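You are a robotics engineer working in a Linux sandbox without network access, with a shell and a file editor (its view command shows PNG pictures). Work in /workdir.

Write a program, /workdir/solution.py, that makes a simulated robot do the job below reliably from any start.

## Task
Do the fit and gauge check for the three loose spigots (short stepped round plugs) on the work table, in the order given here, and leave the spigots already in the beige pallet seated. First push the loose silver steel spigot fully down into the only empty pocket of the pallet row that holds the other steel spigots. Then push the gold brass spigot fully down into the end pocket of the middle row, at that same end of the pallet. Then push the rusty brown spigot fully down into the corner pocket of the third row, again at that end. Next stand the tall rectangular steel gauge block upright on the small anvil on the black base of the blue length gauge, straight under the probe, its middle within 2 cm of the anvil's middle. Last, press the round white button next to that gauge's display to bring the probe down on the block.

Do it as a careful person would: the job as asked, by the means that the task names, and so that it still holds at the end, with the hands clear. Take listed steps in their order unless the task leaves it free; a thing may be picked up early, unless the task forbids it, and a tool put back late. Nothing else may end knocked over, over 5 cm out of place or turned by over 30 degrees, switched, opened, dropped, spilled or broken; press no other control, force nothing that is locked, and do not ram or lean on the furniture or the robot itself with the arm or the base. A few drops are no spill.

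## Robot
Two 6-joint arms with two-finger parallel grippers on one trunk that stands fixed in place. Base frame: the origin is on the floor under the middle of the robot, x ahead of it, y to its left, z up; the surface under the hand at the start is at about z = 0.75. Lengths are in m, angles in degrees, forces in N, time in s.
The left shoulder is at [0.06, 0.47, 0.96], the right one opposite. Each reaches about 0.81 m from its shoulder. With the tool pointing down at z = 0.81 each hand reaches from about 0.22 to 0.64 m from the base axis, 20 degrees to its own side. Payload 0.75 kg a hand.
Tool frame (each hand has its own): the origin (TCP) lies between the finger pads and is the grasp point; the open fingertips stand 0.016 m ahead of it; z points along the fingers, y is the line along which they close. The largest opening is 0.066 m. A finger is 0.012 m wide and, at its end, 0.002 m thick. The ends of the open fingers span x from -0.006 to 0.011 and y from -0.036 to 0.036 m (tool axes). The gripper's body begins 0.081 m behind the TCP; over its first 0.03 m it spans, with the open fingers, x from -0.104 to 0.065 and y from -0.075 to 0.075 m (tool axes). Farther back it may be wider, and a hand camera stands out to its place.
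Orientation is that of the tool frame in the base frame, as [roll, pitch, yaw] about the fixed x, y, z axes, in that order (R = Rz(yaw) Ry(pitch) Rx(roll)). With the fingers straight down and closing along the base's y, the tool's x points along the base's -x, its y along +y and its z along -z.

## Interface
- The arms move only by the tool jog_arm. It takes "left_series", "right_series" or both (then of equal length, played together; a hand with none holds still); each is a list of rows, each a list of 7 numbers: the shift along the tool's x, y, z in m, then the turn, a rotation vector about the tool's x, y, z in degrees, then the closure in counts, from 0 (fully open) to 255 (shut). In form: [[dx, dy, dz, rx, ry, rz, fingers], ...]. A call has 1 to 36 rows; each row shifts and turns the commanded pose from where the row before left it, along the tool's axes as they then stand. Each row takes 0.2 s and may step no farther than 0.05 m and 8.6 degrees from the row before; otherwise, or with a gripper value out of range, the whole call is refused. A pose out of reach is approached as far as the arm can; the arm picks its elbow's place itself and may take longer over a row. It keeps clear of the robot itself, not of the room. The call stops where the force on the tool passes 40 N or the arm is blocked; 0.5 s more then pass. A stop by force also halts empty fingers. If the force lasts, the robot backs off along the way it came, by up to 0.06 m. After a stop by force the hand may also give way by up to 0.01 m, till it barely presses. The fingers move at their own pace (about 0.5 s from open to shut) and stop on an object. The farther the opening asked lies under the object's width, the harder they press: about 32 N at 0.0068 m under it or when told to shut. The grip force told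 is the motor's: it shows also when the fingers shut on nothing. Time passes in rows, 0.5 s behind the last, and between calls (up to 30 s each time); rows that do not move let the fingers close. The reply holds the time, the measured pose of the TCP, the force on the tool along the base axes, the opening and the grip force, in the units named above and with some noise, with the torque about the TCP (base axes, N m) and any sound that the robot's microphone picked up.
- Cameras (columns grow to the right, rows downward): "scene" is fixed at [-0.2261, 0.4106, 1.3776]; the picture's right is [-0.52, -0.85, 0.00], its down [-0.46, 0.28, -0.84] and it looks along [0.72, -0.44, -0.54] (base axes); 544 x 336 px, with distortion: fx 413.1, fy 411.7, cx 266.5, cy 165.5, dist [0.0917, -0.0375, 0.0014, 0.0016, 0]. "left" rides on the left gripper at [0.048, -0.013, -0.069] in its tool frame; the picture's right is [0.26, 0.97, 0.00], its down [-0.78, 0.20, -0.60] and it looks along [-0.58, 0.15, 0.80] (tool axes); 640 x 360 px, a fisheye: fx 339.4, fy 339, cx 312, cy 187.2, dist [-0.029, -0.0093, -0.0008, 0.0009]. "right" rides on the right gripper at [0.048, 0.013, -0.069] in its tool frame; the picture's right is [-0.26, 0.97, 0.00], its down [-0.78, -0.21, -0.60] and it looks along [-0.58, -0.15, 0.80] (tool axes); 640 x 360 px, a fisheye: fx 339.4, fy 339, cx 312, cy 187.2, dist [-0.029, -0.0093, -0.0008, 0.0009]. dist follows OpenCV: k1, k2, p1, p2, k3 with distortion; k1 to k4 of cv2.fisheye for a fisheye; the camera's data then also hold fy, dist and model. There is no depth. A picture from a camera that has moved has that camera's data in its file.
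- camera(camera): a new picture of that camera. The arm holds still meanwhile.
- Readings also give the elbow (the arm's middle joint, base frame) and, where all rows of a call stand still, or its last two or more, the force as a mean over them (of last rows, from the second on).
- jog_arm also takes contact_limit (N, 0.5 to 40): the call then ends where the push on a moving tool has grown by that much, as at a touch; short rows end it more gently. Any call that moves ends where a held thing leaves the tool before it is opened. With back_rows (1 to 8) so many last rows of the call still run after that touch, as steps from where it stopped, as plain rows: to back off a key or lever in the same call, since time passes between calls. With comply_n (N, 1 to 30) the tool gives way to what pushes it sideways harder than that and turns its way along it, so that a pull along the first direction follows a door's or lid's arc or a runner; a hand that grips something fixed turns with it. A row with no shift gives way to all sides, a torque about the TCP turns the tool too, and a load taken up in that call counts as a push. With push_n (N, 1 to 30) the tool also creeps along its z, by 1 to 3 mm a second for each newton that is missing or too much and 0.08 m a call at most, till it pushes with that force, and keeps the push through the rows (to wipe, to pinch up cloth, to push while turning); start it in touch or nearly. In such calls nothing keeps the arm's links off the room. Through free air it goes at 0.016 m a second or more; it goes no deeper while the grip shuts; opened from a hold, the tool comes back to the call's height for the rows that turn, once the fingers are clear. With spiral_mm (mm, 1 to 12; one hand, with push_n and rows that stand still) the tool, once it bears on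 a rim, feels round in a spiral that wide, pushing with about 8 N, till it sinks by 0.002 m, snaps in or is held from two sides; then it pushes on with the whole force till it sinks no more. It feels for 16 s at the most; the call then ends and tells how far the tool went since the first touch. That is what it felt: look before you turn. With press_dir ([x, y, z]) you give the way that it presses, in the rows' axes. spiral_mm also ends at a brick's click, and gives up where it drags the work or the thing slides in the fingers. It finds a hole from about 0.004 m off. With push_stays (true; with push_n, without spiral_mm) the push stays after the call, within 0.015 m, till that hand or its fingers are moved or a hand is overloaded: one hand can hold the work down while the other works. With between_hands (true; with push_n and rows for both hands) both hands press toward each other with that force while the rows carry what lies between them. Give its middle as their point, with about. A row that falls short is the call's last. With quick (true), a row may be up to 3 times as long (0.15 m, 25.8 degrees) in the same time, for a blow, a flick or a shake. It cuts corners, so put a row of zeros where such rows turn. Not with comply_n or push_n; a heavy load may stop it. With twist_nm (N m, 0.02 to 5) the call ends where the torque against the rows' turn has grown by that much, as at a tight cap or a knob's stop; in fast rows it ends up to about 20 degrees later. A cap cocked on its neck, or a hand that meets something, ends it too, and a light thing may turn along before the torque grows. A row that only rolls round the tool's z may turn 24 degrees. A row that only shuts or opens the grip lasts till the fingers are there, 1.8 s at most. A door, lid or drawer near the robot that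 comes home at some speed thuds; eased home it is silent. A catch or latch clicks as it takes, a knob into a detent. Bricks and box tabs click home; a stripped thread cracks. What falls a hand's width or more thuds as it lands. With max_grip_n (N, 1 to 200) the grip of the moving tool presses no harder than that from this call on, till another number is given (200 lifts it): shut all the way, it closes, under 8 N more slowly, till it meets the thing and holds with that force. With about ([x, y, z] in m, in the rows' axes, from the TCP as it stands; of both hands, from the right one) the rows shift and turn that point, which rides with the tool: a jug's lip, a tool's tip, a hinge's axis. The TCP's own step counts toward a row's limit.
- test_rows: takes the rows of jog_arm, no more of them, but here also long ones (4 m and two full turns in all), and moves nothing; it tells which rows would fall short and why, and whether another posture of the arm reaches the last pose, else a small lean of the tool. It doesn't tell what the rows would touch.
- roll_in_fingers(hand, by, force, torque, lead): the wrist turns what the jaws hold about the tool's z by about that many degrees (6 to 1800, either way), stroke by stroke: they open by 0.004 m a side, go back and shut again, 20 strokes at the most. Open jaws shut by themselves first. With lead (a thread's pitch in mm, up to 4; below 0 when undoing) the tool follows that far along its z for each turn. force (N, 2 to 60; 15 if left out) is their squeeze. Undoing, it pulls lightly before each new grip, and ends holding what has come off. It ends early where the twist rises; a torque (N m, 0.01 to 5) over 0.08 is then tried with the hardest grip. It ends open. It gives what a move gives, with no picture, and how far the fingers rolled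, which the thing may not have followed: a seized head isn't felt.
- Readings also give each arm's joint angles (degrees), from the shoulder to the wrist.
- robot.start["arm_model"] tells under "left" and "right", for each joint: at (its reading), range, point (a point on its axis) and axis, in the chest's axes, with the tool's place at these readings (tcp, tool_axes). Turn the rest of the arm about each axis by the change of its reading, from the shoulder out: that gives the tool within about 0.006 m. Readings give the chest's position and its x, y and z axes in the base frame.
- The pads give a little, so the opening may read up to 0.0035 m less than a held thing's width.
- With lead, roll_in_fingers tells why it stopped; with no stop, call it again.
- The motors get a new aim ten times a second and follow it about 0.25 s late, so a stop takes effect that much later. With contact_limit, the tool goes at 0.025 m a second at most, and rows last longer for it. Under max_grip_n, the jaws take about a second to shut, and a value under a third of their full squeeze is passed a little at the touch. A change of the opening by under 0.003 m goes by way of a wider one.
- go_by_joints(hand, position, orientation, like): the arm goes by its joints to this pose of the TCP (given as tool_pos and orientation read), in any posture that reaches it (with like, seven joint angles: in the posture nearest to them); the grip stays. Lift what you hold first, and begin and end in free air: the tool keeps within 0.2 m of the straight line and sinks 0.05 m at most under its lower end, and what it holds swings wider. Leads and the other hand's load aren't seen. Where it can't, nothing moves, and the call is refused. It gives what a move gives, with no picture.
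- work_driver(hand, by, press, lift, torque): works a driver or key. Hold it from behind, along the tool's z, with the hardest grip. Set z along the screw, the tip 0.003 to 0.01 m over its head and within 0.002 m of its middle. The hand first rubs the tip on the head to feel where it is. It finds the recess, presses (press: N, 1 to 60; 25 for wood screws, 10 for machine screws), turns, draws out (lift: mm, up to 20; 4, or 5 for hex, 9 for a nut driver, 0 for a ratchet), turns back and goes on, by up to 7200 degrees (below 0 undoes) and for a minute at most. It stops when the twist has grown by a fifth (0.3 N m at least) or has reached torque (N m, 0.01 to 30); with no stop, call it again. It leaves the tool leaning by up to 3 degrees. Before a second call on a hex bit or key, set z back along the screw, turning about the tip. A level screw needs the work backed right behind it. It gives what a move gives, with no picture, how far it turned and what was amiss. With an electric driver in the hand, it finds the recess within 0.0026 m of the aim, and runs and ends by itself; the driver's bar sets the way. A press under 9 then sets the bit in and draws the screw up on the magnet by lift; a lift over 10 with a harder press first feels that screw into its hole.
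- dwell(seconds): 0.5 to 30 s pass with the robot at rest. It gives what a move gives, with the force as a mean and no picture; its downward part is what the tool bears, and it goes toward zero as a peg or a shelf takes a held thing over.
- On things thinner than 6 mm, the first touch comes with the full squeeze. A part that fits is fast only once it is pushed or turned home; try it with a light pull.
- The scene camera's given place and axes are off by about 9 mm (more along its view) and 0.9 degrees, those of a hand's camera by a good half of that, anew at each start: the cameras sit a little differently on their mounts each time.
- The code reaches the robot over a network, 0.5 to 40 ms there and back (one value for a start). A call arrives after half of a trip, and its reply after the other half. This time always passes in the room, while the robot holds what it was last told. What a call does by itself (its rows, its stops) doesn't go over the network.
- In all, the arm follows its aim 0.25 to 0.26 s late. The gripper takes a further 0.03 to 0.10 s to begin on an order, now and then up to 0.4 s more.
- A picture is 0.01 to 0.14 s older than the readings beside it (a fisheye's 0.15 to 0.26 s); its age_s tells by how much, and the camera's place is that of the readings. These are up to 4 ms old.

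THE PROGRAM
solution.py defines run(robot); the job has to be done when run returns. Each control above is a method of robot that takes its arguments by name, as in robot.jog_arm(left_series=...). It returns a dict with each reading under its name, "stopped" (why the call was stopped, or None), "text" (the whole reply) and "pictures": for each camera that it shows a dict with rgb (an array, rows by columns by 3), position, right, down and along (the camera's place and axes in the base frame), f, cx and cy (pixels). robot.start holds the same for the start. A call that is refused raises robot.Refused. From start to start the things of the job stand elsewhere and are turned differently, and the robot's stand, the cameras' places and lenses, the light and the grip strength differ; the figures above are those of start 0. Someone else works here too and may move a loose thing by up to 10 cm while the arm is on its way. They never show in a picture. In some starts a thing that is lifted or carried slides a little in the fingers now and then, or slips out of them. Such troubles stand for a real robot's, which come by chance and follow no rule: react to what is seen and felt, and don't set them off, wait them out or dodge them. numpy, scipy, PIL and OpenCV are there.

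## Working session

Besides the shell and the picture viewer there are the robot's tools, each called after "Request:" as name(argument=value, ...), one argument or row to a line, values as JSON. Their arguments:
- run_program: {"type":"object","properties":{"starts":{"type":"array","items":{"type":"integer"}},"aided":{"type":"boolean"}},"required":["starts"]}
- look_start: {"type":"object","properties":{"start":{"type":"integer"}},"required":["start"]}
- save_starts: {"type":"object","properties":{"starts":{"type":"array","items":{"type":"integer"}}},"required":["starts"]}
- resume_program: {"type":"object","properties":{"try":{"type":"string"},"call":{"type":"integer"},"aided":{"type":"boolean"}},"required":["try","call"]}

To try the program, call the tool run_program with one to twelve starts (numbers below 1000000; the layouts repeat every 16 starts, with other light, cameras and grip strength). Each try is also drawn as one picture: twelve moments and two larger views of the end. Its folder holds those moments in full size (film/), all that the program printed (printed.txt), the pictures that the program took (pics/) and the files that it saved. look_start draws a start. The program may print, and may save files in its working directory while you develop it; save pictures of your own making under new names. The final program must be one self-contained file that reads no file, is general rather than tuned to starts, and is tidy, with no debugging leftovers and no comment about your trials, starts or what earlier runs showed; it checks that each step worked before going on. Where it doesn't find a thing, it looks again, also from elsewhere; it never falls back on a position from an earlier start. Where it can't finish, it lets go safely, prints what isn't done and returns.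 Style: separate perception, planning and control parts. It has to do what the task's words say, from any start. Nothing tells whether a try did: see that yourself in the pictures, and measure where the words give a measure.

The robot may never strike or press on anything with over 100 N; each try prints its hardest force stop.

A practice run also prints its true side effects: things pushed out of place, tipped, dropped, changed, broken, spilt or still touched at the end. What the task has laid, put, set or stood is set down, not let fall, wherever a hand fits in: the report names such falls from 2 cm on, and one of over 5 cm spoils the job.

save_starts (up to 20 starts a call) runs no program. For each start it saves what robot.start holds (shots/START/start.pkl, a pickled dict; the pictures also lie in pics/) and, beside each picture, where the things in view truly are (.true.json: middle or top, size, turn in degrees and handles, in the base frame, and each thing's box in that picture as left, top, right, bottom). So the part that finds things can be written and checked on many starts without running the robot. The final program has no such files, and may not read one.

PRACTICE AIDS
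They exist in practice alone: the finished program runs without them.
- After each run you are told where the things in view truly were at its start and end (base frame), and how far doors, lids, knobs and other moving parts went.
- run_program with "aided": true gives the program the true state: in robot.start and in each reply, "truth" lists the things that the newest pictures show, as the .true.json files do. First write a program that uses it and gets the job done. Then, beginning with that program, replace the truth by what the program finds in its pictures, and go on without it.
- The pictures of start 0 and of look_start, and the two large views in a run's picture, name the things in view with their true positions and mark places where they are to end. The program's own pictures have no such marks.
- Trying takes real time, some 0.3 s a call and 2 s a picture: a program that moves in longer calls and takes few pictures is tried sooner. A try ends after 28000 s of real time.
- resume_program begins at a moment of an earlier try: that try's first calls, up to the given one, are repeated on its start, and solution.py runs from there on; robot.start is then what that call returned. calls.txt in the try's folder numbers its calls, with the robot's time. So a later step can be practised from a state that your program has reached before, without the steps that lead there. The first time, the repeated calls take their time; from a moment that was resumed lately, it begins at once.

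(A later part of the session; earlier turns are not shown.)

View /workdir/v/m.png

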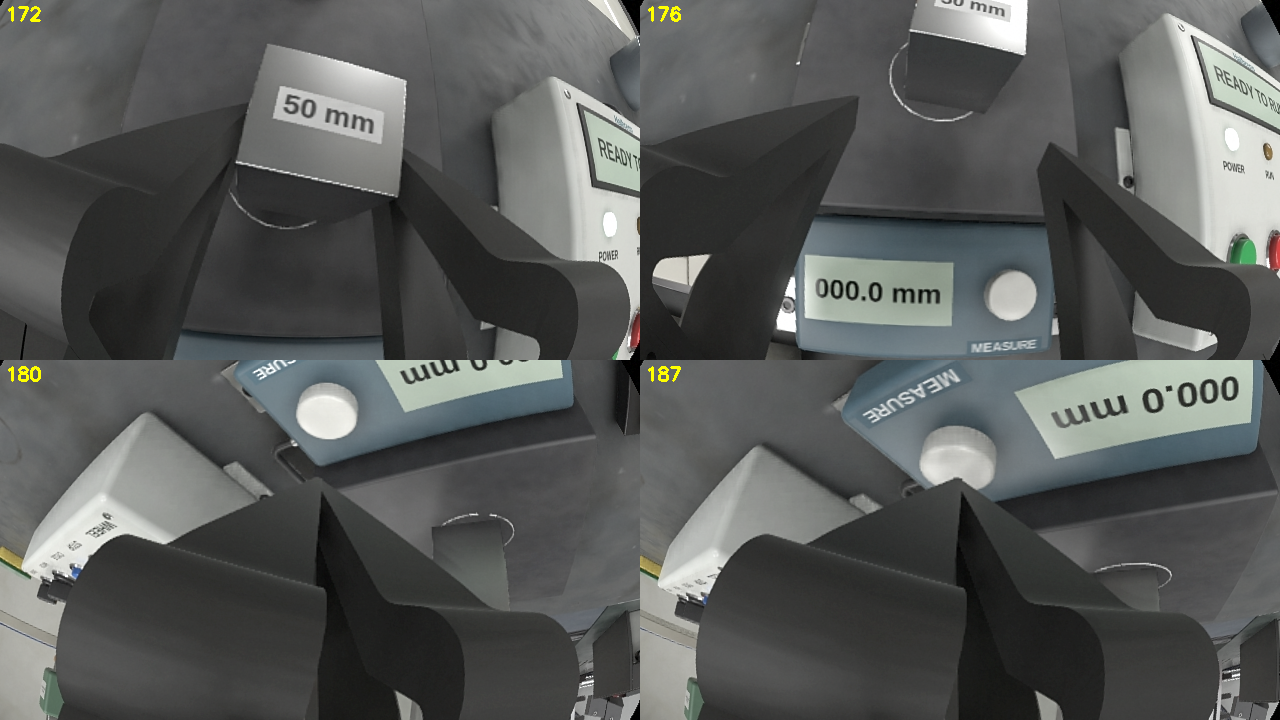

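```bash
cd /workdir && ls . src dev runs && wc -l src/* && cat build.sh && cat src/a_head.py
```

```text
.:
build.sh
dev
pics
runs
shots
solution.py
src
start0
tools_show.py
v

dev:
X.pkl
a1.py
c2.py
cal.py
cam.py
debug.py
dv.py
e1.py
e2.py
e3.py
e4.py
explib.py
fr.py
fr2.py
fshape.py
g2.py
g3.py
g4.py
g5.py
geo.py
k2.py
k3.py
kd.pkl
kin.py
kinds.py
kinds_009_start0.pkl
kinds_009_start12.pkl
kinds_009_start2.pkl
kinds_009_start3.pkl
lib.py
mkviews.py
mont.py
pv.py
q.py
rp.py
t1.py
t2.py
t3.py
t4.py
tr.py
trk.py
views.pkl

runs:
002_start0
003_start0
004_start0
005_start1
006_start10
006_start11
007_start7
008_start0
009_start0
009_start12
009_start2
009_start3

src:
a_head.py
b_perception.py
c_estimation.py
d_planning.py
e_control.py
  177 src/a_head.py
  388 src/b_perception.py
  185 src/c_estimation.py
  375 src/d_planning.py
  428 src/e_control.py
 1553 total
#!/bin/bash
# ./build.sh -> development build with hooks;  ./build.sh final -> clean build
cd /workdir && cat src/[a-z]_*.py > dev/lib.py
if [ "$1" = final ]; then cp dev/lib.py solution.py; else cat dev/lib.py dev/debug.py > solution.py; fi
python -m pyflakes dev/lib.py 2>/dev/null; python -c "import ast;ast.parse(open('solution.py').read())"
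"""Fit and gauge check: seat three spigots in the pallet, then measure the gauge block.

The file has five parts:
  geometry    poses and the dimensions of the things
  perception  finds outlines of known shapes in camera pictures
  estimation  keeps the places of the things and the arms' calibration up to date
  planning    kinematics, clearances, and the choice of grasps, viewpoints and paths
  control     moves the arms and runs the steps of the job, checking each one
Lengths are in metres and angles in radians, unless they are multiplied by DEG.
"""
import itertools
from collections import namedtuple

import cv2
import numpy as np
from scipy.spatial.transform import Rotation

# ======================================================================================
# Geometry
# ======================================================================================

DEG = np.pi / 180
UP = np.array([0.0, 0.0, 1.0])
HANDS = ("left", "right")
TABLE_Z = 0.75

# Every thing's own frame has its origin at its foot. The pallet's and the gauge's x axes
# point from their front to their back; the gauge's origin lies under the anvil.
PALLET_HALF = np.array([0.145, 0.195])
PALLET_TOP = 0.030
POCKET_ROWS = (-0.100, -0.032, 0.062)
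POCKET_COLUMNS = (-0.144, -0.072, 0.0, 0.072, 0.144)
POCKET_HALF = 0.023
POCKET_FLOOR = 0.0175

SPIGOTS = ("steel spigot", "brass spigot", "rusty spigot")
SPIGOT_HEIGHT = 0.030
BOSS_RADIUS = 0.0148
TOP_RADIUS = 0.0144
FLANGE_RADIUS = 0.0197
FLANGE_HEIGHT = 0.0068

BLOCK = "gauge block"
BLOCK_SIZE = np.array([0.035, 0.030, 0.050])
LABEL_HALF = (0.0122, 0.004)

ANVIL_TOP = 0.035
PANEL_TOP = 0.022
DISPLAY_CENTRE = (-0.094, 0.022)
DISPLAY_HALF = (0.0145, 0.0322)
BUTTON = np.array([-0.094, -0.035, 0.031])
BUTTON_RADIUS = 0.011

FINGERTIP = np.array([0.0025, 0.0, 0.016])
PAD = FINGERTIP - 0.003 * UP
FULL_GAP = 0.066

SHOULDERS = {"left": np.array([0.06, 0.47, 0.96]), "right": np.array([0.06, -0.47, 0.96])}
UPPER_ARM = np.array([0.06, 0.0, 0.3])
FOREARM = 0.3
WRIST_TO_TOOL = 0.2


def turn_z(angle):
    c, s = np.cos(angle), np.sin(angle)
    return np.array([[c, -s, 0.0], [s, c, 0.0], [0.0, 0.0, 1.0]])


def turn_y(angle):
    c, s = np.cos(angle), np.sin(angle)
    return np.array([[c, 0.0, s], [0.0, 1.0, 0.0], [-s, 0.0, c]])


def turn_by(vector):
    return cv2.Rodrigues(np.asarray(vector, float))[0]


def turn_vector(matrix):
    return Rotation.from_matrix(matrix).as_rotvec()


def wrapped(angle):
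    return (angle + np.pi) % (2 * np.pi) - np.pi


def unit(vectors):
    return vectors / (np.linalg.norm(vectors, axis=-1, keepdims=True) + 1e-12)


class Pose:
    """A rigid placement: a * b chains two of them and pose(points) maps points."""

    def __init__(self, p=(0.0, 0.0, 0.0), R=None):
        self.p = np.array(p, float)
        self.R = np.eye(3) if R is None else R

    @staticmethod
    def standing(x, y, yaw, z=TABLE_Z):
        return Pose((x, y, z), turn_z(yaw))

    def __mul__(self, other):
        return Pose(self(other.p), self.R @ other.R)

    def __call__(self, points):
        return np.asarray(points, float) @ self.R.T + self.p

    def local(self, points):
        return (np.asarray(points, float) - self.p) @ self.R

    def inverse(self):
        return Pose(-self.p @ self.R, self.R.T)

    def shifted(self, shift):
        return Pose(self.p + shift, self.R)

    def stepped(self, step):
        """The pose after a shift and a turn (six numbers) along its own axes."""
        return Pose(self(step[:3]), self.R @ turn_by(step[3:]))

    def step_to(self, other):
        return np.r_[self.local(other.p), turn_vector(self.R.T @ other.R)]

    @property
    def yaw(self):
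        return np.arctan2(self.R[1, 0], self.R[0, 0])

    @property
    def lean(self):
        return np.arccos(np.clip(self.R[2, 2], -1, 1))


def spread(xy, z, lean, yaw):
    """Covariance of a pose step from its standard deviations."""
    return np.diag(np.square([xy, xy, z, lean, lean, yaw]))


def apart(a, b):
    """Level distance between two points."""
    return float(np.hypot(a[0] - b[0], a[1] - b[1]))


def forward(hand, joints):
    """The tool's pose at joint angles: waist, shoulder, elbow, forearm roll, wrist pitch and roll."""
    turn = turn_z(joints[0]) @ turn_y(joints[1] + joints[2])
    wrist = elbow_at(hand, joints) + FOREARM * turn[:, 2]
    turn = turn @ turn_z(joints[3]) @ turn_y(joints[4]) @ turn_z(joints[5])
    return Pose(wrist + WRIST_TO_TOOL * turn[:, 2], turn)


def elbow_at(hand, joints):
    return SHOULDERS[hand] + turn_z(joints[0]) @ turn_y(joints[1]) @ UPPER_ARM


def backward(hand, tool):
    """The joint angles for a tool pose, elbow up and wrist bent down; stretched out if too far."""
    wrist = tool(-WRIST_TO_TOOL * UP) - SHOULDERS[hand]
    upper, crank = np.linalg.norm(UPPER_ARM), np.arctan2(UPPER_ARM[0], UPPER_ARM[2])
    bend = np.arccos(np.clip((wrist @ wrist - upper ** 2 - FOREARM ** 2) / (2 * upper * FOREARM), -1, 1))
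    waist = np.arctan2(wrist[1], wrist[0])
    rise = (np.arctan2(np.hypot(wrist[0], wrist[1]), wrist[2])
            - np.arctan2(FOREARM * np.sin(bend), upper + FOREARM * np.cos(bend)))
    m = (turn_z(waist) @ turn_y(rise + bend)).T @ tool.R
    return np.array([waist, rise - crank, bend + crank, np.arctan2(m[1, 2], m[0, 2]),
                     np.arccos(np.clip(m[2, 2], -1, 1)), np.arctan2(m[2, 1], -m[2, 0])])


def point_slopes(hand, joints, point):
    """How a point of the tool moves with each joint: three rows, six columns."""
    here = forward(hand, joints)(point)
    return np.array([forward(hand, joints + d)(point) - here for d in 1e-6 * np.eye(6)]).T / 1e-6


def tool_reading(reply, hand):
    turn = Rotation.from_euler("xyz", reply[hand + "_orientation"], degrees=True)
    return Pose(reply[hand + "_tool_pos"], turn.as_matrix())
```

```bash
cd /workdir && cat src/b_perception.py
```

```text
# ======================================================================================
# Perception
# ======================================================================================
# An outline is an array with one row for each edge point: its place (3), its tangent (3)
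# and its polarity: +1 where the side left of the tangent is the brighter one, -1 where
# it is the darker one, 0 where either may be.

Fit = namedtuple("Fit", "pose cov score seen")


def line_edge(a, b, step, polarity=0):
    a, b = np.array(a, float), np.array(b, float)
    count = max(2, round(np.linalg.norm(b - a) / step))
    along = (np.arange(count)[:, None] + 0.5) / count
    return np.c_[a + along * (b - a), np.tile(unit(b - a), (count, 1)), np.full(count, polarity)]


def circle_edge(centre, radius, count, polarity=0):
    angle = np.arange(count) * 2 * np.pi / count
    c, s, zero = np.cos(angle), np.sin(angle), np.zeros(count)
    return np.c_[centre + radius * np.c_[c, s, zero], -s, c, zero, zero + polarity]


def rectangle_edge(centre, half, z, step, polarity=0, corner=0.0):
    """The straight parts of a level rectangle with rounded corners, anticlockwise."""
    a, b, c = half[0], half[1], corner
    sides = [(a, c - b, a, b - c), (a - c, b, c - a, b), (-a, b - c, -a, c - b), (c - a, -b, a - c, -b)]
    x, y = centre
    return np.vstack([line_edge((x + s[0], y + s[1], z), (x + s[2], y + s[3], z), step, polarity)
                      for s in sides])


def pallet_edges():
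    edges = [rectangle_edge((0, 0), PALLET_HALF, PALLET_TOP, 0.007, 1, 0.004)]
    for pocket in itertools.product(POCKET_ROWS, POCKET_COLUMNS):
        edges.append(rectangle_edge(pocket, (POCKET_HALF,) * 2, PALLET_TOP, 0.005, -1, 0.005))
    edges = np.vstack(edges)
    to_column = np.abs(edges[:, 1, None] - POCKET_COLUMNS).min(1)
    return edges[(edges[:, 0] < POCKET_ROWS[2] + 0.02) | (to_column > 0.016)]


PALLET_EDGES = pallet_edges()
GAUGE_EDGES = np.vstack([rectangle_edge(DISPLAY_CENTRE, DISPLAY_HALF, PANEL_TOP, 0.003, 1, 0.001),
                         circle_edge(BUTTON, BUTTON_RADIUS, 28, 1)])


def pallet_outline(eye):
    return PALLET_EDGES


def gauge_outline(eye):
    return GAUGE_EDGES


def spigot_outline(eye):
    """The edges of a spigot that an eye, given in the spigot's frame, can see."""
    distance, bearing = np.hypot(eye[0], eye[1]), np.arctan2(eye[1], eye[0])

    def rim(radius, z, count, open_to_eye):
        edge = circle_edge(z * UP, radius, count)
        return edge if open_to_eye else edge[edge[:, :2] @ eye[:2] > 1.1 * radius ** 2]

    flange = rim(FLANGE_RADIUS, FLANGE_HEIGHT, 36, eye[2] > FLANGE_HEIGHT)
    if eye[2] > FLANGE_HEIGHT:
        reach = min(1.0, (SPIGOT_HEIGHT - FLANGE_HEIGHT) / (eye[2] - FLANGE_HEIGHT))
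        sight = flange[:, :2] + np.linspace(0, reach, 8)[:, None, None] * (eye[:2] - flange[:, :2])
        flange = flange[np.linalg.norm(sight, axis=2).min(0) > BOSS_RADIUS + 0.001]
    edges = [rim(TOP_RADIUS, SPIGOT_HEIGHT, 36, eye[2] > SPIGOT_HEIGHT), flange,
             rim(FLANGE_RADIUS, 0.0, 24, eye[2] < 0)]
    if distance > 2 * BOSS_RADIUS:
        for side in (-1, 1):
            foot = turn_z(bearing + side * np.arccos(BOSS_RADIUS / distance))[:, 0] * BOSS_RADIUS
            edges.append(line_edge(foot + 0.008 * UP, foot + 0.028 * UP, 0.004))
    return np.vstack(edges)


def block_outline(eye):
    """The edges of the gauge block that an eye, given in the block's frame, can see."""
    half = BLOCK_SIZE / 2
    middle = half[2] * UP
    edges = []
    for axis, signs in itertools.product(range(3), itertools.product((-1, 1), repeat=2)):
        others = [k for k in range(3) if k != axis]
        if any(sign * (eye - middle)[k] > half[k] + 0.004 for k, sign in zip(others, signs)):
            centre, along = middle.copy(), np.eye(3)[axis] * (half[axis] - 0.002)
            centre[others] += half[others] * signs
            edges.append(line_edge(centre - along, centre + along, 0.005 if axis == 2 else 0.003))
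    if eye[2] > BLOCK_SIZE[2] + 0.02:
        edges.append(rectangle_edge((0, 0), LABEL_HALF, BLOCK_SIZE[2], 0.003, 0, 0.0005))
    return np.vstack(edges)


def outline_of(name):
    return block_outline if name == BLOCK else spigot_outline


def finger_point(gap, side, across, outer, back):
    """A point of a finger in the tool frame: `back` behind its tip, on the camera's side
    (across 1) or the far one (across -1), on its inner (outer 0) or outer face (outer 1)."""
    x = across * (0.0049 + (0.197 if across > 0 else 0.371) * back)
    y = gap / 2 + (0.0021 + 0.446 * back if outer else 0.105 * back - 0.0002)
    return FINGERTIP + [x, side * y, -back]


def finger_edges(gap):
    """The fingers' silhouette as the hand's camera sees it, in the tool frame."""
    edges = []
    for side in (-1, 1):
        for a, b, step in (((1, 1, 0.028), (1, 1, 0.002), 0.002), ((0.7, 0, 0), (-0.7, 0, 0), 0.0007),
                           ((-1, 0, 0.002), (-1, 0, 0.040), 0.002)):
            edges.append(line_edge(finger_point(gap, side, *a), finger_point(gap, side, *b), step, -side))
    return np.vstack(edges)


def edge_field(image):
    """For each pixel the direction of the brightness gradient (2) and the doubled direction of
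    the colour gradient (2), as vectors that shrink to nothing where the edge is faint."""
    level = image.mean(2, keepdims=True) + 40
    gx, gy = (cv2.Sobel(image, cv2.CV_32F, *order) / (8 * level) for order in ((1, 0), (0, 1)))
    faint = 0.022 ** 2
    bx, by = gx.mean(2), gy.mean(2)
    signed = np.sqrt(bx * bx + by * by + faint)
    xx, yy, xy = (gx * gx).mean(2), (gy * gy).mean(2), (gx * gy).mean(2)
    unsigned = xx + yy + faint
    return np.dstack([bx / signed, by / signed, (xx - yy) / unsigned, 2 * xy / unsigned])


def expected_field(normals, polarity):
    """What edge_field holds on perfect edges with these normals."""
    x, y = normals.T
    free = polarity == 0
    return np.c_[x * polarity, y * polarity, (x * x - y * y) * free, 2 * x * y * free]


def sample(image, uv):
    grid = np.asarray(uv, np.float32).reshape(-1, uv.shape[-2], 2)
    values = cv2.remap(image, grid, None, cv2.INTER_LINEAR, borderMode=cv2.BORDER_REPLICATE)
    return values.reshape(uv.shape[:-1] + image.shape[2:])


class View:
    """A picture with its lens, its camera's pose and a mask of the pixels that show the room."""

    def __init__(self, picture):
        self.rgb = cv2.GaussianBlur(np.asarray(picture["rgb"], np.float32), (0, 0), 0.7)
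        self.field = edge_field(self.rgb)
        u, _, vt = np.linalg.svd(np.array([picture[k] for k in ("right", "down", "along")], float).T)
        self.pose = Pose(picture["position"], u @ vt)
        self.focal = np.array([picture["f"], picture.get("fy", picture["f"])], float)
        self.centre = np.array([picture["cx"], picture["cy"]], float)
        self.dist = np.r_[picture.get("dist", []), np.zeros(5)]
        self.fisheye = picture.get("model") == "fisheye"
        self.free = np.zeros(self.rgb.shape[:2], np.float32)
        self.free[3:-3, 3:-3] = 1

    def pixels(self, points):
        """Pixels of points that are given in the camera's frame."""
        k, xy, z = self.dist, points[..., :2], points[..., 2:]
        off_axis = np.linalg.norm(xy, axis=-1, keepdims=True) + 1e-12
        angle = np.arctan2(off_axis, z)
        if self.fisheye:
            a2 = np.minimum(angle, 1.4) ** 2
            flat = xy / off_axis * angle * (1 + a2 * (k[0] + a2 * (k[1] + a2 * (k[2] + a2 * k[3]))))
        else:
            flat = xy / off_axis * np.tan(np.minimum(angle, 1.4))
            r2 = np.minimum((flat ** 2).sum(-1, keepdims=True), 1.5)
            skew = k[[3, 2]]
            flat = flat * (1 + r2 * (k[0] + r2 * (k[1] + r2 * k[4])) + 2 * (flat @ skew)[..., None]) + r2 * skew
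        return flat * self.focal + self.centre

    def project(self, points):
        return self.pixels(self.pose.local(points))

    def shows(self, points):
        return sample(self.free, self.project(np.atleast_2d(points))) > 0.99

    def hide(self, points, margin):
        """Masks the convex hull of these points."""
        hull = cv2.convexHull(np.round(np.clip(self.project(points), -2000, 2000)).astype(np.int32))
        cv2.fillConvexPoly(self.free, hull, 0)
        cv2.polylines(self.free, [hull], True, 0, 2 * margin + 1)

    def hide_fingers(self, tool, gap):
        for side in (-1, 1):
            for backs in ((0, 0.015, 0.032), (0.032, 0.045, 0.06, 0.075)):
                corners = itertools.product((-1, 1), (0, 1), backs)
                self.hide(tool([finger_point(gap, side, *corner) for corner in corners]), 5)

    def edge_pixels(self, pose, edges):
        """Pixels and picture normals (left of the tangent) of an outline at a pose."""
        uv = self.project(pose(edges[:, :3]))
        tangent = unit(self.project(pose(edges[:, :3] + 1e-4 * edges[:, 3:6])) - uv)
        return uv, np.c_[tangent[:, 1], -tangent[:, 0]]

    def plan(self, z, corner, shape, cell):
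        """The picture laid onto the level plane at z, and its mask: columns run along x."""
        x, y = np.meshgrid(*((np.arange(2 * n) - 0.5) * cell / 2 + c for n, c in zip(shape, corner)))
        uv = self.project(np.dstack([x, y, np.full_like(x, z)]))
        image, free = (cv2.resize(sample(layer, uv), tuple(shape), interpolation=cv2.INTER_AREA)
                       for layer in (self.rgb, self.free))
        return image, cv2.erode((free > 0.99).astype(np.float32), np.ones((3, 3)))


def nearest_edges(view, uv, normals, polarity, reach):
    """For each point the offset along its normal to the likeliest edge, and whether it has one."""
    steps = np.arange(-reach - 1.5, reach + 1.6, 0.5)
    track = uv[:, None] + steps[None, :, None] * normals[:, None]
    profile = sample(view.rgb, track)
    rise = profile[:, 4:] - profile[:, :-4]
    rise = np.where(polarity[:, None] == 0, np.sqrt((rise ** 2).mean(2)), polarity[:, None] * rise.mean(2))
    grey = profile.mean(2)
    contrast = np.maximum(rise, 0) / (grey[:, 2:-2] + 40)
    before, here, after = rise[:, :-2], rise[:, 1:-1], rise[:, 2:]
    offsets, contrast = steps[3:-3], contrast[:, 1:-1]
    usable = (here >= before) & (here > after) & (sample(view.free, track[:, 3:-3]) > 0.99)
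    merit = usable * contrast / (contrast + 0.1) * np.exp(-0.5 * (offsets / reach) ** 2)
    best = np.arange(len(uv)), merit.argmax(1)
    bend = np.minimum(before[best] - 2 * here[best] + after[best], -1e-6)
    return offsets[best[1]] + 0.25 * (before[best] - after[best]) / bend, usable[best] & (contrast[best] > 0.025)


def agreement(view, outline, pose):
    """How well the picture's edges follow an outline (1 at best), and the share of it in view."""
    edges = outline(pose.local(view.pose.p))
    uv, normals = view.edge_pixels(pose, edges)
    shown = sample(view.free, uv) > 0.99
    match = (sample(view.field, uv) * expected_field(normals, edges[:, 6])).sum(1)
    return float(match[shown].sum() / max(shown.sum(), 12)), float(shown.mean())


def fit_outline(view, outline, guess, cov, reaches):
    """Pulls an outline onto the picture's edges, searching ever fewer pixels away from it."""
    prior, pose = np.linalg.inv(cov), guess
    for reach in reaches:
        edges = outline(pose.local(view.pose.p))
        uv, normals = view.edge_pixels(pose, edges)
        offsets, found = nearest_edges(view, uv, normals, edges[:, 6], reach)
        found &= sample(view.free, uv) > 0.99
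        target = (uv * normals).sum(1) + offsets
        noise = max(0.4, reach / 4)
        for _ in range(4):
            points = pose(edges[:, :3])
            nudged = points + 1e-5 * np.vstack([np.zeros(3), pose.R.T])[:, None]
            across = (view.project(nudged) * normals).sum(2)
            slope = (across[1:] - across[0]).T / 1e-5
            jacobian = np.c_[slope, np.cross(edges[:, :3], slope)]
            error = target - across[0]
            weighted = jacobian.T * found / (noise * (1 + (error / noise) ** 2 / 2)) ** 2
            information = weighted @ jacobian + prior
            pose = pose.stepped(np.linalg.solve(information, weighted @ error + prior @ pose.step_to(guess)))
    return Fit(pose, np.linalg.inv(information), *agreement(view, outline, pose))


def search(view, edges, area, cell, yaws, count, level=TABLE_Z):
    """Poses within an area (two corners) at which level edges best match the view from above."""
    pad = int(np.linalg.norm(edges[:, :2], axis=1).max() / cell) + 2
    shape = np.ceil((np.array(area[1]) - area[0]) / cell).astype(int) + 2 * pad + 1
    image, free = view.plan(level + edges[:, 2].mean(), np.array(area[0]) - pad * cell, shape, cell)
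    field = cv2.GaussianBlur(edge_field(cv2.GaussianBlur(image, (0, 0), 0.6)) * free[..., None], (0, 0), 0.6)
    scores = []
    for yaw in yaws:
        turn = turn_z(yaw).T
        column, row = np.round((edges[:, :3] @ turn)[:, :2] / cell).astype(int).T + pad
        pattern = np.zeros((2 * pad + 1, 2 * pad + 1, 4), np.float32)
        np.add.at(pattern, (row, column), expected_field(np.cross(UP, edges[:, 3:6] @ turn)[:, :2], edges[:, 6]))
        scores.append(cv2.matchTemplate(field, pattern, cv2.TM_CCORR) / len(edges))
    best, which = np.max(scores, 0), np.argmax(scores, 0)
    rows, columns = np.nonzero((best == cv2.dilate(best, np.ones((7, 7)))) & (best > 0.06))
    order = np.argsort(-best[rows, columns])[:count]
    return [Pose.standing(area[0][0] + c * cell, area[0][1] + r * cell, yaws[which[r, c]], level)
            for r, c in zip(rows[order], columns[order])]


def around(point, radius):
    return np.asarray(point[:2]) - radius, np.asarray(point[:2]) + radius


def best_of(fits, least_score):
    good = [fit for fit in fits if fit.score >= least_score]
    return max(good, key=lambda fit: fit.score * np.sqrt(fit.seen), default=None)


def locate_pallet(view, area, yaws):
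    """The pallet's best fit in an area, or None."""
    fits = [fit_outline(view, pallet_outline, guess, spread(0.01, 0.02, 0.08, 0.05), (12, 8, 5, 3, 2, 2))
            for guess in search(view, PALLET_EDGES, area, 0.004, yaws, 5)]
    return best_of([fit for fit in fits if fit.seen > 0.2], 0.8 if view.fisheye else 0.55)


def colour_at(view, points):
    """The median colour at those of these points that the view shows."""
    shown = view.shows(points)
    if shown.sum() < 3:
        return np.ones(3)
    return np.median(sample(view.rgb, view.project(points[shown])), 0) + 1


def blueness(view, gauge):
    """How much bluer the gauge's panel is than its white button."""
    panel = colour_at(view, gauge(rectangle_edge((BUTTON[0], 0.002), (0.021, 0.054), PANEL_TOP, 0.005)[:, :3]))
    button = colour_at(view, gauge(circle_edge(BUTTON, 0.004, 8)[:, :3]))
    return np.log(panel[2] / panel[0]) - np.log(button[2] / button[0])


def locate_gauge(view, area, yaws):
    """The gauge's best fit in an area, or None."""
    middle = Pose(BUTTON * [1, 0, 0])
    edges = np.c_[middle.local(GAUGE_EDGES[:, :3]), GAUGE_EDGES[:, 3:]]
    guesses = [pose * middle.inverse() for pose in search(view, edges, area, 0.0025, yaws, 12)]
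    fits = [fit_outline(view, gauge_outline, guess, spread(0.005, 0.01, 0.02, 0.05), (6, 4, 3, 2, 2))
            for guess in guesses if blueness(view, guess) > 0.05]
    return best_of([fit for fit in fits if fit.seen > 0.7], 0.8)


SPIGOT_TOP_EDGES = circle_edge(SPIGOT_HEIGHT * UP, TOP_RADIUS, 48)
BLOCK_TOP_EDGES = np.vstack([rectangle_edge((0, 0), BLOCK_SIZE / 2, BLOCK_SIZE[2], 0.002, 0, 0.001),
                             rectangle_edge((0, 0), LABEL_HALF, BLOCK_SIZE[2], 0.003)])


def fit_standing(view, name, guess, doubt=0.003, height_doubt=0.0005):
    """Fits a part that stands upright near the guess."""
    size = view.focal[0] / np.linalg.norm(guess.p - view.pose.p)
    reaches = np.clip(size * doubt * np.array([1, 0.7, 0.5, 0.3, 0.2]), 1.5, 20)
    return fit_outline(view, outline_of(name), guess,
                       spread(doubt, height_doubt, 0.003, 0.1 if name == BLOCK else 0.001), reaches)


def spigot_kind(view, pose):
    """Names a spigot by the tint of its most coloured parts; the table around it counts as grey."""
    body = pose(np.vstack([circle_edge(z * UP, r, 16)[:, :3] for z, r in
                           ((0.03, 0.006), (0.03, 0.012), (0.02, 0.013), (0.012, 0.013), (0.004, 0.018))]))
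    table = colour_at(view, pose(circle_edge((0, 0, 0), 0.04, 32)[:, :3]))
    colours = sample(view.rgb, view.project(body)) * table.mean() / table
    excess = (colours[:, :2] - colours[:, 2:]) / (colours.mean(1, keepdims=True) + 40)
    excess *= view.shows(body)[:, None]
    red, green = excess[excess[:, 0] >= np.percentile(excess[:, 0], 65)].mean(0)
    return SPIGOTS[0 if red < 0.18 else 1 if green > 0.49 * red else 2]


def locate_parts(view, area, is_open, level=TABLE_Z):
    """The upright parts in an area, by name. is_open tells where loose parts can stand."""
    fits = []
    for name, edges, yaws in ((SPIGOTS[0], SPIGOT_TOP_EDGES, [0.0]),
                              (BLOCK, BLOCK_TOP_EDGES, np.arange(0, 180, 6) * DEG)):
        guesses = [guess for guess in search(view, edges, area, 0.0015, yaws, 80, level) if is_open(guess.p)]
        fits += [(name, fit_standing(view, name, guess)) for guess in guesses[:8]]
    parts, taken = {}, []
    for name, fit in sorted(fits, key=lambda entry: -entry[1].score):
        if fit.score < 0.4 or fit.seen < 0.6 or any(apart(fit.pose.p, p) < 0.03 for p in taken):
            continue
        taken.append(fit.pose.p)
        name = name if name == BLOCK else spigot_kind(view, fit.pose)
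        if fit.score > (0.4 if name == SPIGOTS[2] else 0.5):
            parts.setdefault(name, fit)
    return parts


def is_bare(view, point, radius=0.035):
    """Whether the view shows nothing but plain table around a point."""
    image, free = view.plan(TABLE_Z, point[:2] - radius, (28, 28), radius / 14)
    usual = np.median(image, (0, 1))
    return bool(free.mean() > 0.97 and np.abs(image - usual).max() < 0.25 * (usual.mean() + 40))


def fit_held(view, name, tool, grip):
    """Fits a part in the fingers, where it may have slid down or swung about the pads."""
    pads = Pose(tool(PAD), tool.R)
    part = pads.inverse() * tool * grip
    lever = np.block([[part.R.T, part.R.T @ np.cross(np.eye(3), part.p).T], [np.zeros((3, 3)), part.R.T]])
    cov = lever @ np.diag(np.square([0.003, 0.0007, 0.003, 0.02, 0.1, 0.02])) @ lever.T
    best = None
    for swing, slide in itertools.product((0, -0.25, 0.25, -0.5, 0.5), (0, 0.005, 0.01)):
        guess = (pads * Pose(R=turn_y(swing)) * part).shifted(-slide * UP)
        fit = fit_outline(view, outline_of(name), guess, cov, (12, 8, 5, 3, 2, 2))
        if best is None or fit.score > best.score + 0.03:
            best = fit
        if best.score > 0.7:
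            break
    return best


def locate_fingers(view, tool, gap):
    edges = finger_edges(gap)
    return best_of([fit_outline(view, lambda eye: edges, tool.stepped(np.r_[shift, 0, 0, 0, 0]),
                                spread(0.005, 0.006, 0.01, 0.01), (30, 20, 14, 9, 6, 4, 3, 2))
                    for shift in ((0, 0), (0.005, 0), (-0.005, 0), (0, 0.005), (0, -0.005))], 0.8)
```

```bash
cd /workdir && cat src/c_estimation.py
```

```text
# ======================================================================================
# Estimation
# ======================================================================================

Shot = namedtuple("Shot", "camera joints view")
WORK_AREA = ((0.15, -0.85), (0.95, 0.85))
PARTS_AREA = ((0.2, -0.7), (0.65, 0.7))
FIXTURES = {"pallet": (pallet_outline, locate_pallet), "gauge": (gauge_outline, locate_gauge)}
ARM_DOUBT = np.r_[np.array([1, 1, 1, 3, 3, 3]) * DEG, 0.002, 0.002, 0.003]
ARM_DRIFT = np.r_[np.array([0.03, 0.03, 0.03, 0.08, 0.08, 0.08]) * DEG, 0.0002, 0.0002, 0.0002]
HAND_CAMERA_DOUBT = np.r_[0.004, 0.004, 0.006, [0.5 * DEG] * 3]
SCENE_CAMERA_DOUBT = np.r_[0.008, 0.008, 0.015, [1.0 * DEG] * 3]
PLACE_DOUBT = np.array([0.05, 0.05, 0.2])


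class World:
    """Where things are. One Kalman filter holds the places of the pallet and the gauge together
    with the errors of each arm (six joints and its foot) and of each camera's mount."""

    def __init__(self, start):
        doubts = {"left arm": ARM_DOUBT, "right arm": ARM_DOUBT, "left": HAND_CAMERA_DOUBT,
                  "right": HAND_CAMERA_DOUBT, "scene": SCENE_CAMERA_DOUBT,
                  "pallet": PLACE_DOUBT, "gauge": PLACE_DOUBT}
        ends = np.cumsum([len(doubt) for doubt in doubts.values()])
        self.slot = {key: np.arange(end - len(doubts[key]), end) for key, end in zip(doubts, ends)}
        self.state = np.zeros(ends[-1])
        self.cov = np.diag(np.concatenate(list(doubts.values())) ** 2)
        self.mounts = {camera: View(picture).pose for camera, picture in start["pictures"].items()}
        for hand in HANDS:
            self.mounts[hand] = tool_reading(start, hand).inverse() * self.mounts[hand]
        self.found = set()
        self.parts = {}
        self.confirmed = set()
        self.lost = {}
        self.filled = {}

    def tool(self, hand, joints, state=None):
        """The tool's true pose at these joint readings."""
        error = (self.state if state is None else state)[self.slot[hand + " arm"]]
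        return forward(hand, joints + error[:6]).shifted(error[6:])

    def readings_for(self, hand, tool):
        error = self.state[self.slot[hand + " arm"]]
        return backward(hand, tool.shifted(-error[6:])) - error[:6]

    def readings_with_point_at(self, hand, joints, point, goal):
        """Changes the first three of these readings so that a point of the tool lies at a goal."""
        joints = joints.copy()
        for _ in range(3):
            slopes = point_slopes(hand, joints + self.state[self.slot[hand + " arm"]][:6], point)[:, :3]
            joints[:3] += np.linalg.solve(slopes, goal - self.tool(hand, joints)(point))
        return joints

    def place(self, thing, state=None):
        return Pose.standing(*(self.state if state is None else state)[self.slot[thing]])

    def at(self, goal):
        return self.place(goal.fixture) * goal.pose

    def pocket(self, row, column):
        return self.place("pallet") * Pose((POCKET_ROWS[row], POCKET_COLUMNS[column], POCKET_FLOOR))

    def camera(self, shot, state):
        mount = self.mounts[shot.camera].stepped(state[self.slot[shot.camera]])
        return mount if shot.joints is None else self.tool(shot.camera, shot.joints, state) * mount

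    def expected(self, shot, thing, state):
        """A thing's pose in the camera's frame, and how that changes with the state."""
        def relative(x):
            pose = self.tool(shot.camera, shot.joints, x) if thing == "fingers" else self.place(thing, x)
            return self.camera(shot, x).inverse() * pose

        pose = relative(state)
        return pose, np.array([pose.step_to(relative(state + d)) for d in 1e-6 * np.eye(len(state))]).T / 1e-6

    def learn(self, shot, thing, fit):
        seen, state = shot.view.pose.inverse() * fit.pose, self.state
        noise = 4 * fit.cov + (spread(0.0003, 0.0003, 0.006, 0.006) if thing == "fingers" else 0)
        for _ in range(3):
            pose, slope = self.expected(shot, thing, state)
            gain = self.cov @ slope.T @ np.linalg.inv(slope @ self.cov @ slope.T + noise)
            state = self.state + gain @ (pose.step_to(seen) + slope @ (state - self.state))
        keep = np.eye(len(state)) - gain @ slope
        self.state, self.cov = state, keep @ self.cov @ keep.T + gain @ noise @ gain.T
        shot.view.pose = self.camera(shot, state)

    def shot(self, camera, picture):
        """Wraps a new picture and gives it its camera's true pose as far as that is known."""
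        view, joints = View(picture), None
        if camera in HANDS:
            joints = backward(camera, view.pose * self.mounts[camera].inverse())
            slot = self.slot[camera + " arm"]
            self.cov[slot, slot] += ARM_DRIFT ** 2
        shot = Shot(camera, joints, view)
        view.pose = self.camera(shot, self.state)
        return shot

    def put(self, shot, thing, fit):
        """Takes up a fixture at a new place."""
        slot = self.slot[thing]
        self.state[slot] = fit.pose.p[0], fit.pose.p[1], fit.pose.yaw
        self.cov[slot, :] = self.cov[:, slot] = 0
        self.cov[slot, slot] = PLACE_DOUBT ** 2
        self.found.add(thing)
        self.learn(shot, thing, fit)

    def discover(self, shot):
        """Searches a whole picture for the fixtures that haven't been found yet."""
        for thing, (_, locate) in FIXTURES.items():
            if thing not in self.found:
                fit = locate(shot.view, WORK_AREA, np.arange(-100, 101, 4) * DEG)
                if fit and fit.seen > 0.4:
                    self.put(shot, thing, fit)

    def track(self, shot):
        """Fits the known fixtures in a picture and learns from them. Returns those that it saw."""
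        seen = []
        for thing, (outline, locate) in FIXTURES.items():
            view, place = shot.view, self.place(thing)
            share = agreement(view, outline, place)[1]
            if thing not in self.found or share < (0.04 if thing == "pallet" else 0.5):
                continue
            _, slope = self.expected(shot, thing, self.state)
            doubt = slope @ self.cov @ slope.T
            fit, moved = None, False
            if np.trace(doubt[3:, 3:]) < (1.5 * DEG) ** 2:
                fit = best_of([fit_outline(view, outline, place, 25 * doubt, (10, 6, 4, 3, 2, 2))],
                              0.7 if view.fisheye else 0.55)
            if fit is None and share > 0.25:
                fit = locate(view, around(place.p, 0.12), place.yaw + np.arange(-16, 17, 4) * DEG)
                step = place.step_to(fit.pose) if fit else np.zeros(6)
                moved = step @ np.linalg.solve(doubt + spread(0.002, 0.002, 0.01, 0.01), step) > 40
            if fit and (not moved or fit.seen > 0.4):
                (self.put if moved else self.learn)(shot, thing, fit)
                seen.append(thing)
        return seen

    def is_open(self, point):
        """Whether a point lies on the open table, off the pallet and before the gauge's row."""
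        return bool((np.abs(self.place("pallet").local(point)[:2]) > PALLET_HALF + 0.012).any()
                    and self.place("gauge").local(point)[0] < -0.135 and point[0] > 0.19)

    def note_parts(self, view, area):
        """Updates the loose parts from a view. Returns the fits of those that it shows."""
        fits = locate_parts(view, area, self.is_open)
        for name, pose in list(self.parts.items()):
            inside = (pose.p[:2] > area[0]).all() and (pose.p[:2] < area[1]).all()
            if name not in fits and inside and view.fisheye and self.is_open(pose.p):
                fit = fit_standing(view, name, pose, 0.006)
                if fit.seen > 0.95 and fit.score < 0.35:
                    self.forget(name)
        for name, fit in fits.items():
            if view.fisheye or name not in self.parts or apart(fit.pose.p, self.parts[name].p) > 0.02:
                self.parts[name] = Pose.standing(*fit.pose.p[:2], fit.pose.yaw)
            if view.fisheye:
                self.confirmed.add(name)
        return fits

    def forget(self, name):
        if name in self.parts:
            self.lose(name, self.parts.pop(name).p)

    def lose(self, name, point):
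        self.lost[name] = np.r_[point[:2], TABLE_Z]
        self.confirmed.discard(name)

    def likely_place(self, name):
        """Where a part is or last was, else among the other parts, else beside the pallet."""
        if name in self.parts or name in self.lost:
            return self.parts[name].p if name in self.parts else self.lost[name]
        sides = [self.place("pallet")((0, v, 0)) for v in (-0.32, 0.32)]
        return np.mean([pose.p for pose in self.parts.values()] or [min(sides, key=lambda p: abs(p[1]))], 0)

    def note_pockets(self, view):
        """Gathers evidence on which pockets hold a spigot."""
        for pocket in itertools.product(range(3), range(5)):
            pose = self.pocket(*pocket)
            if unit(view.pose.p - pose.p)[2] > 0.55 and agreement(view, spigot_outline, pose)[1] > 0.9:
                fit = fit_standing(view, SPIGOTS[0], pose, 0.002)
                self.filled.setdefault(pocket, []).append(fit.score)

    def is_filled(self, pocket):
        return pocket in self.filled and np.median(self.filled[pocket]) > 0.38
```

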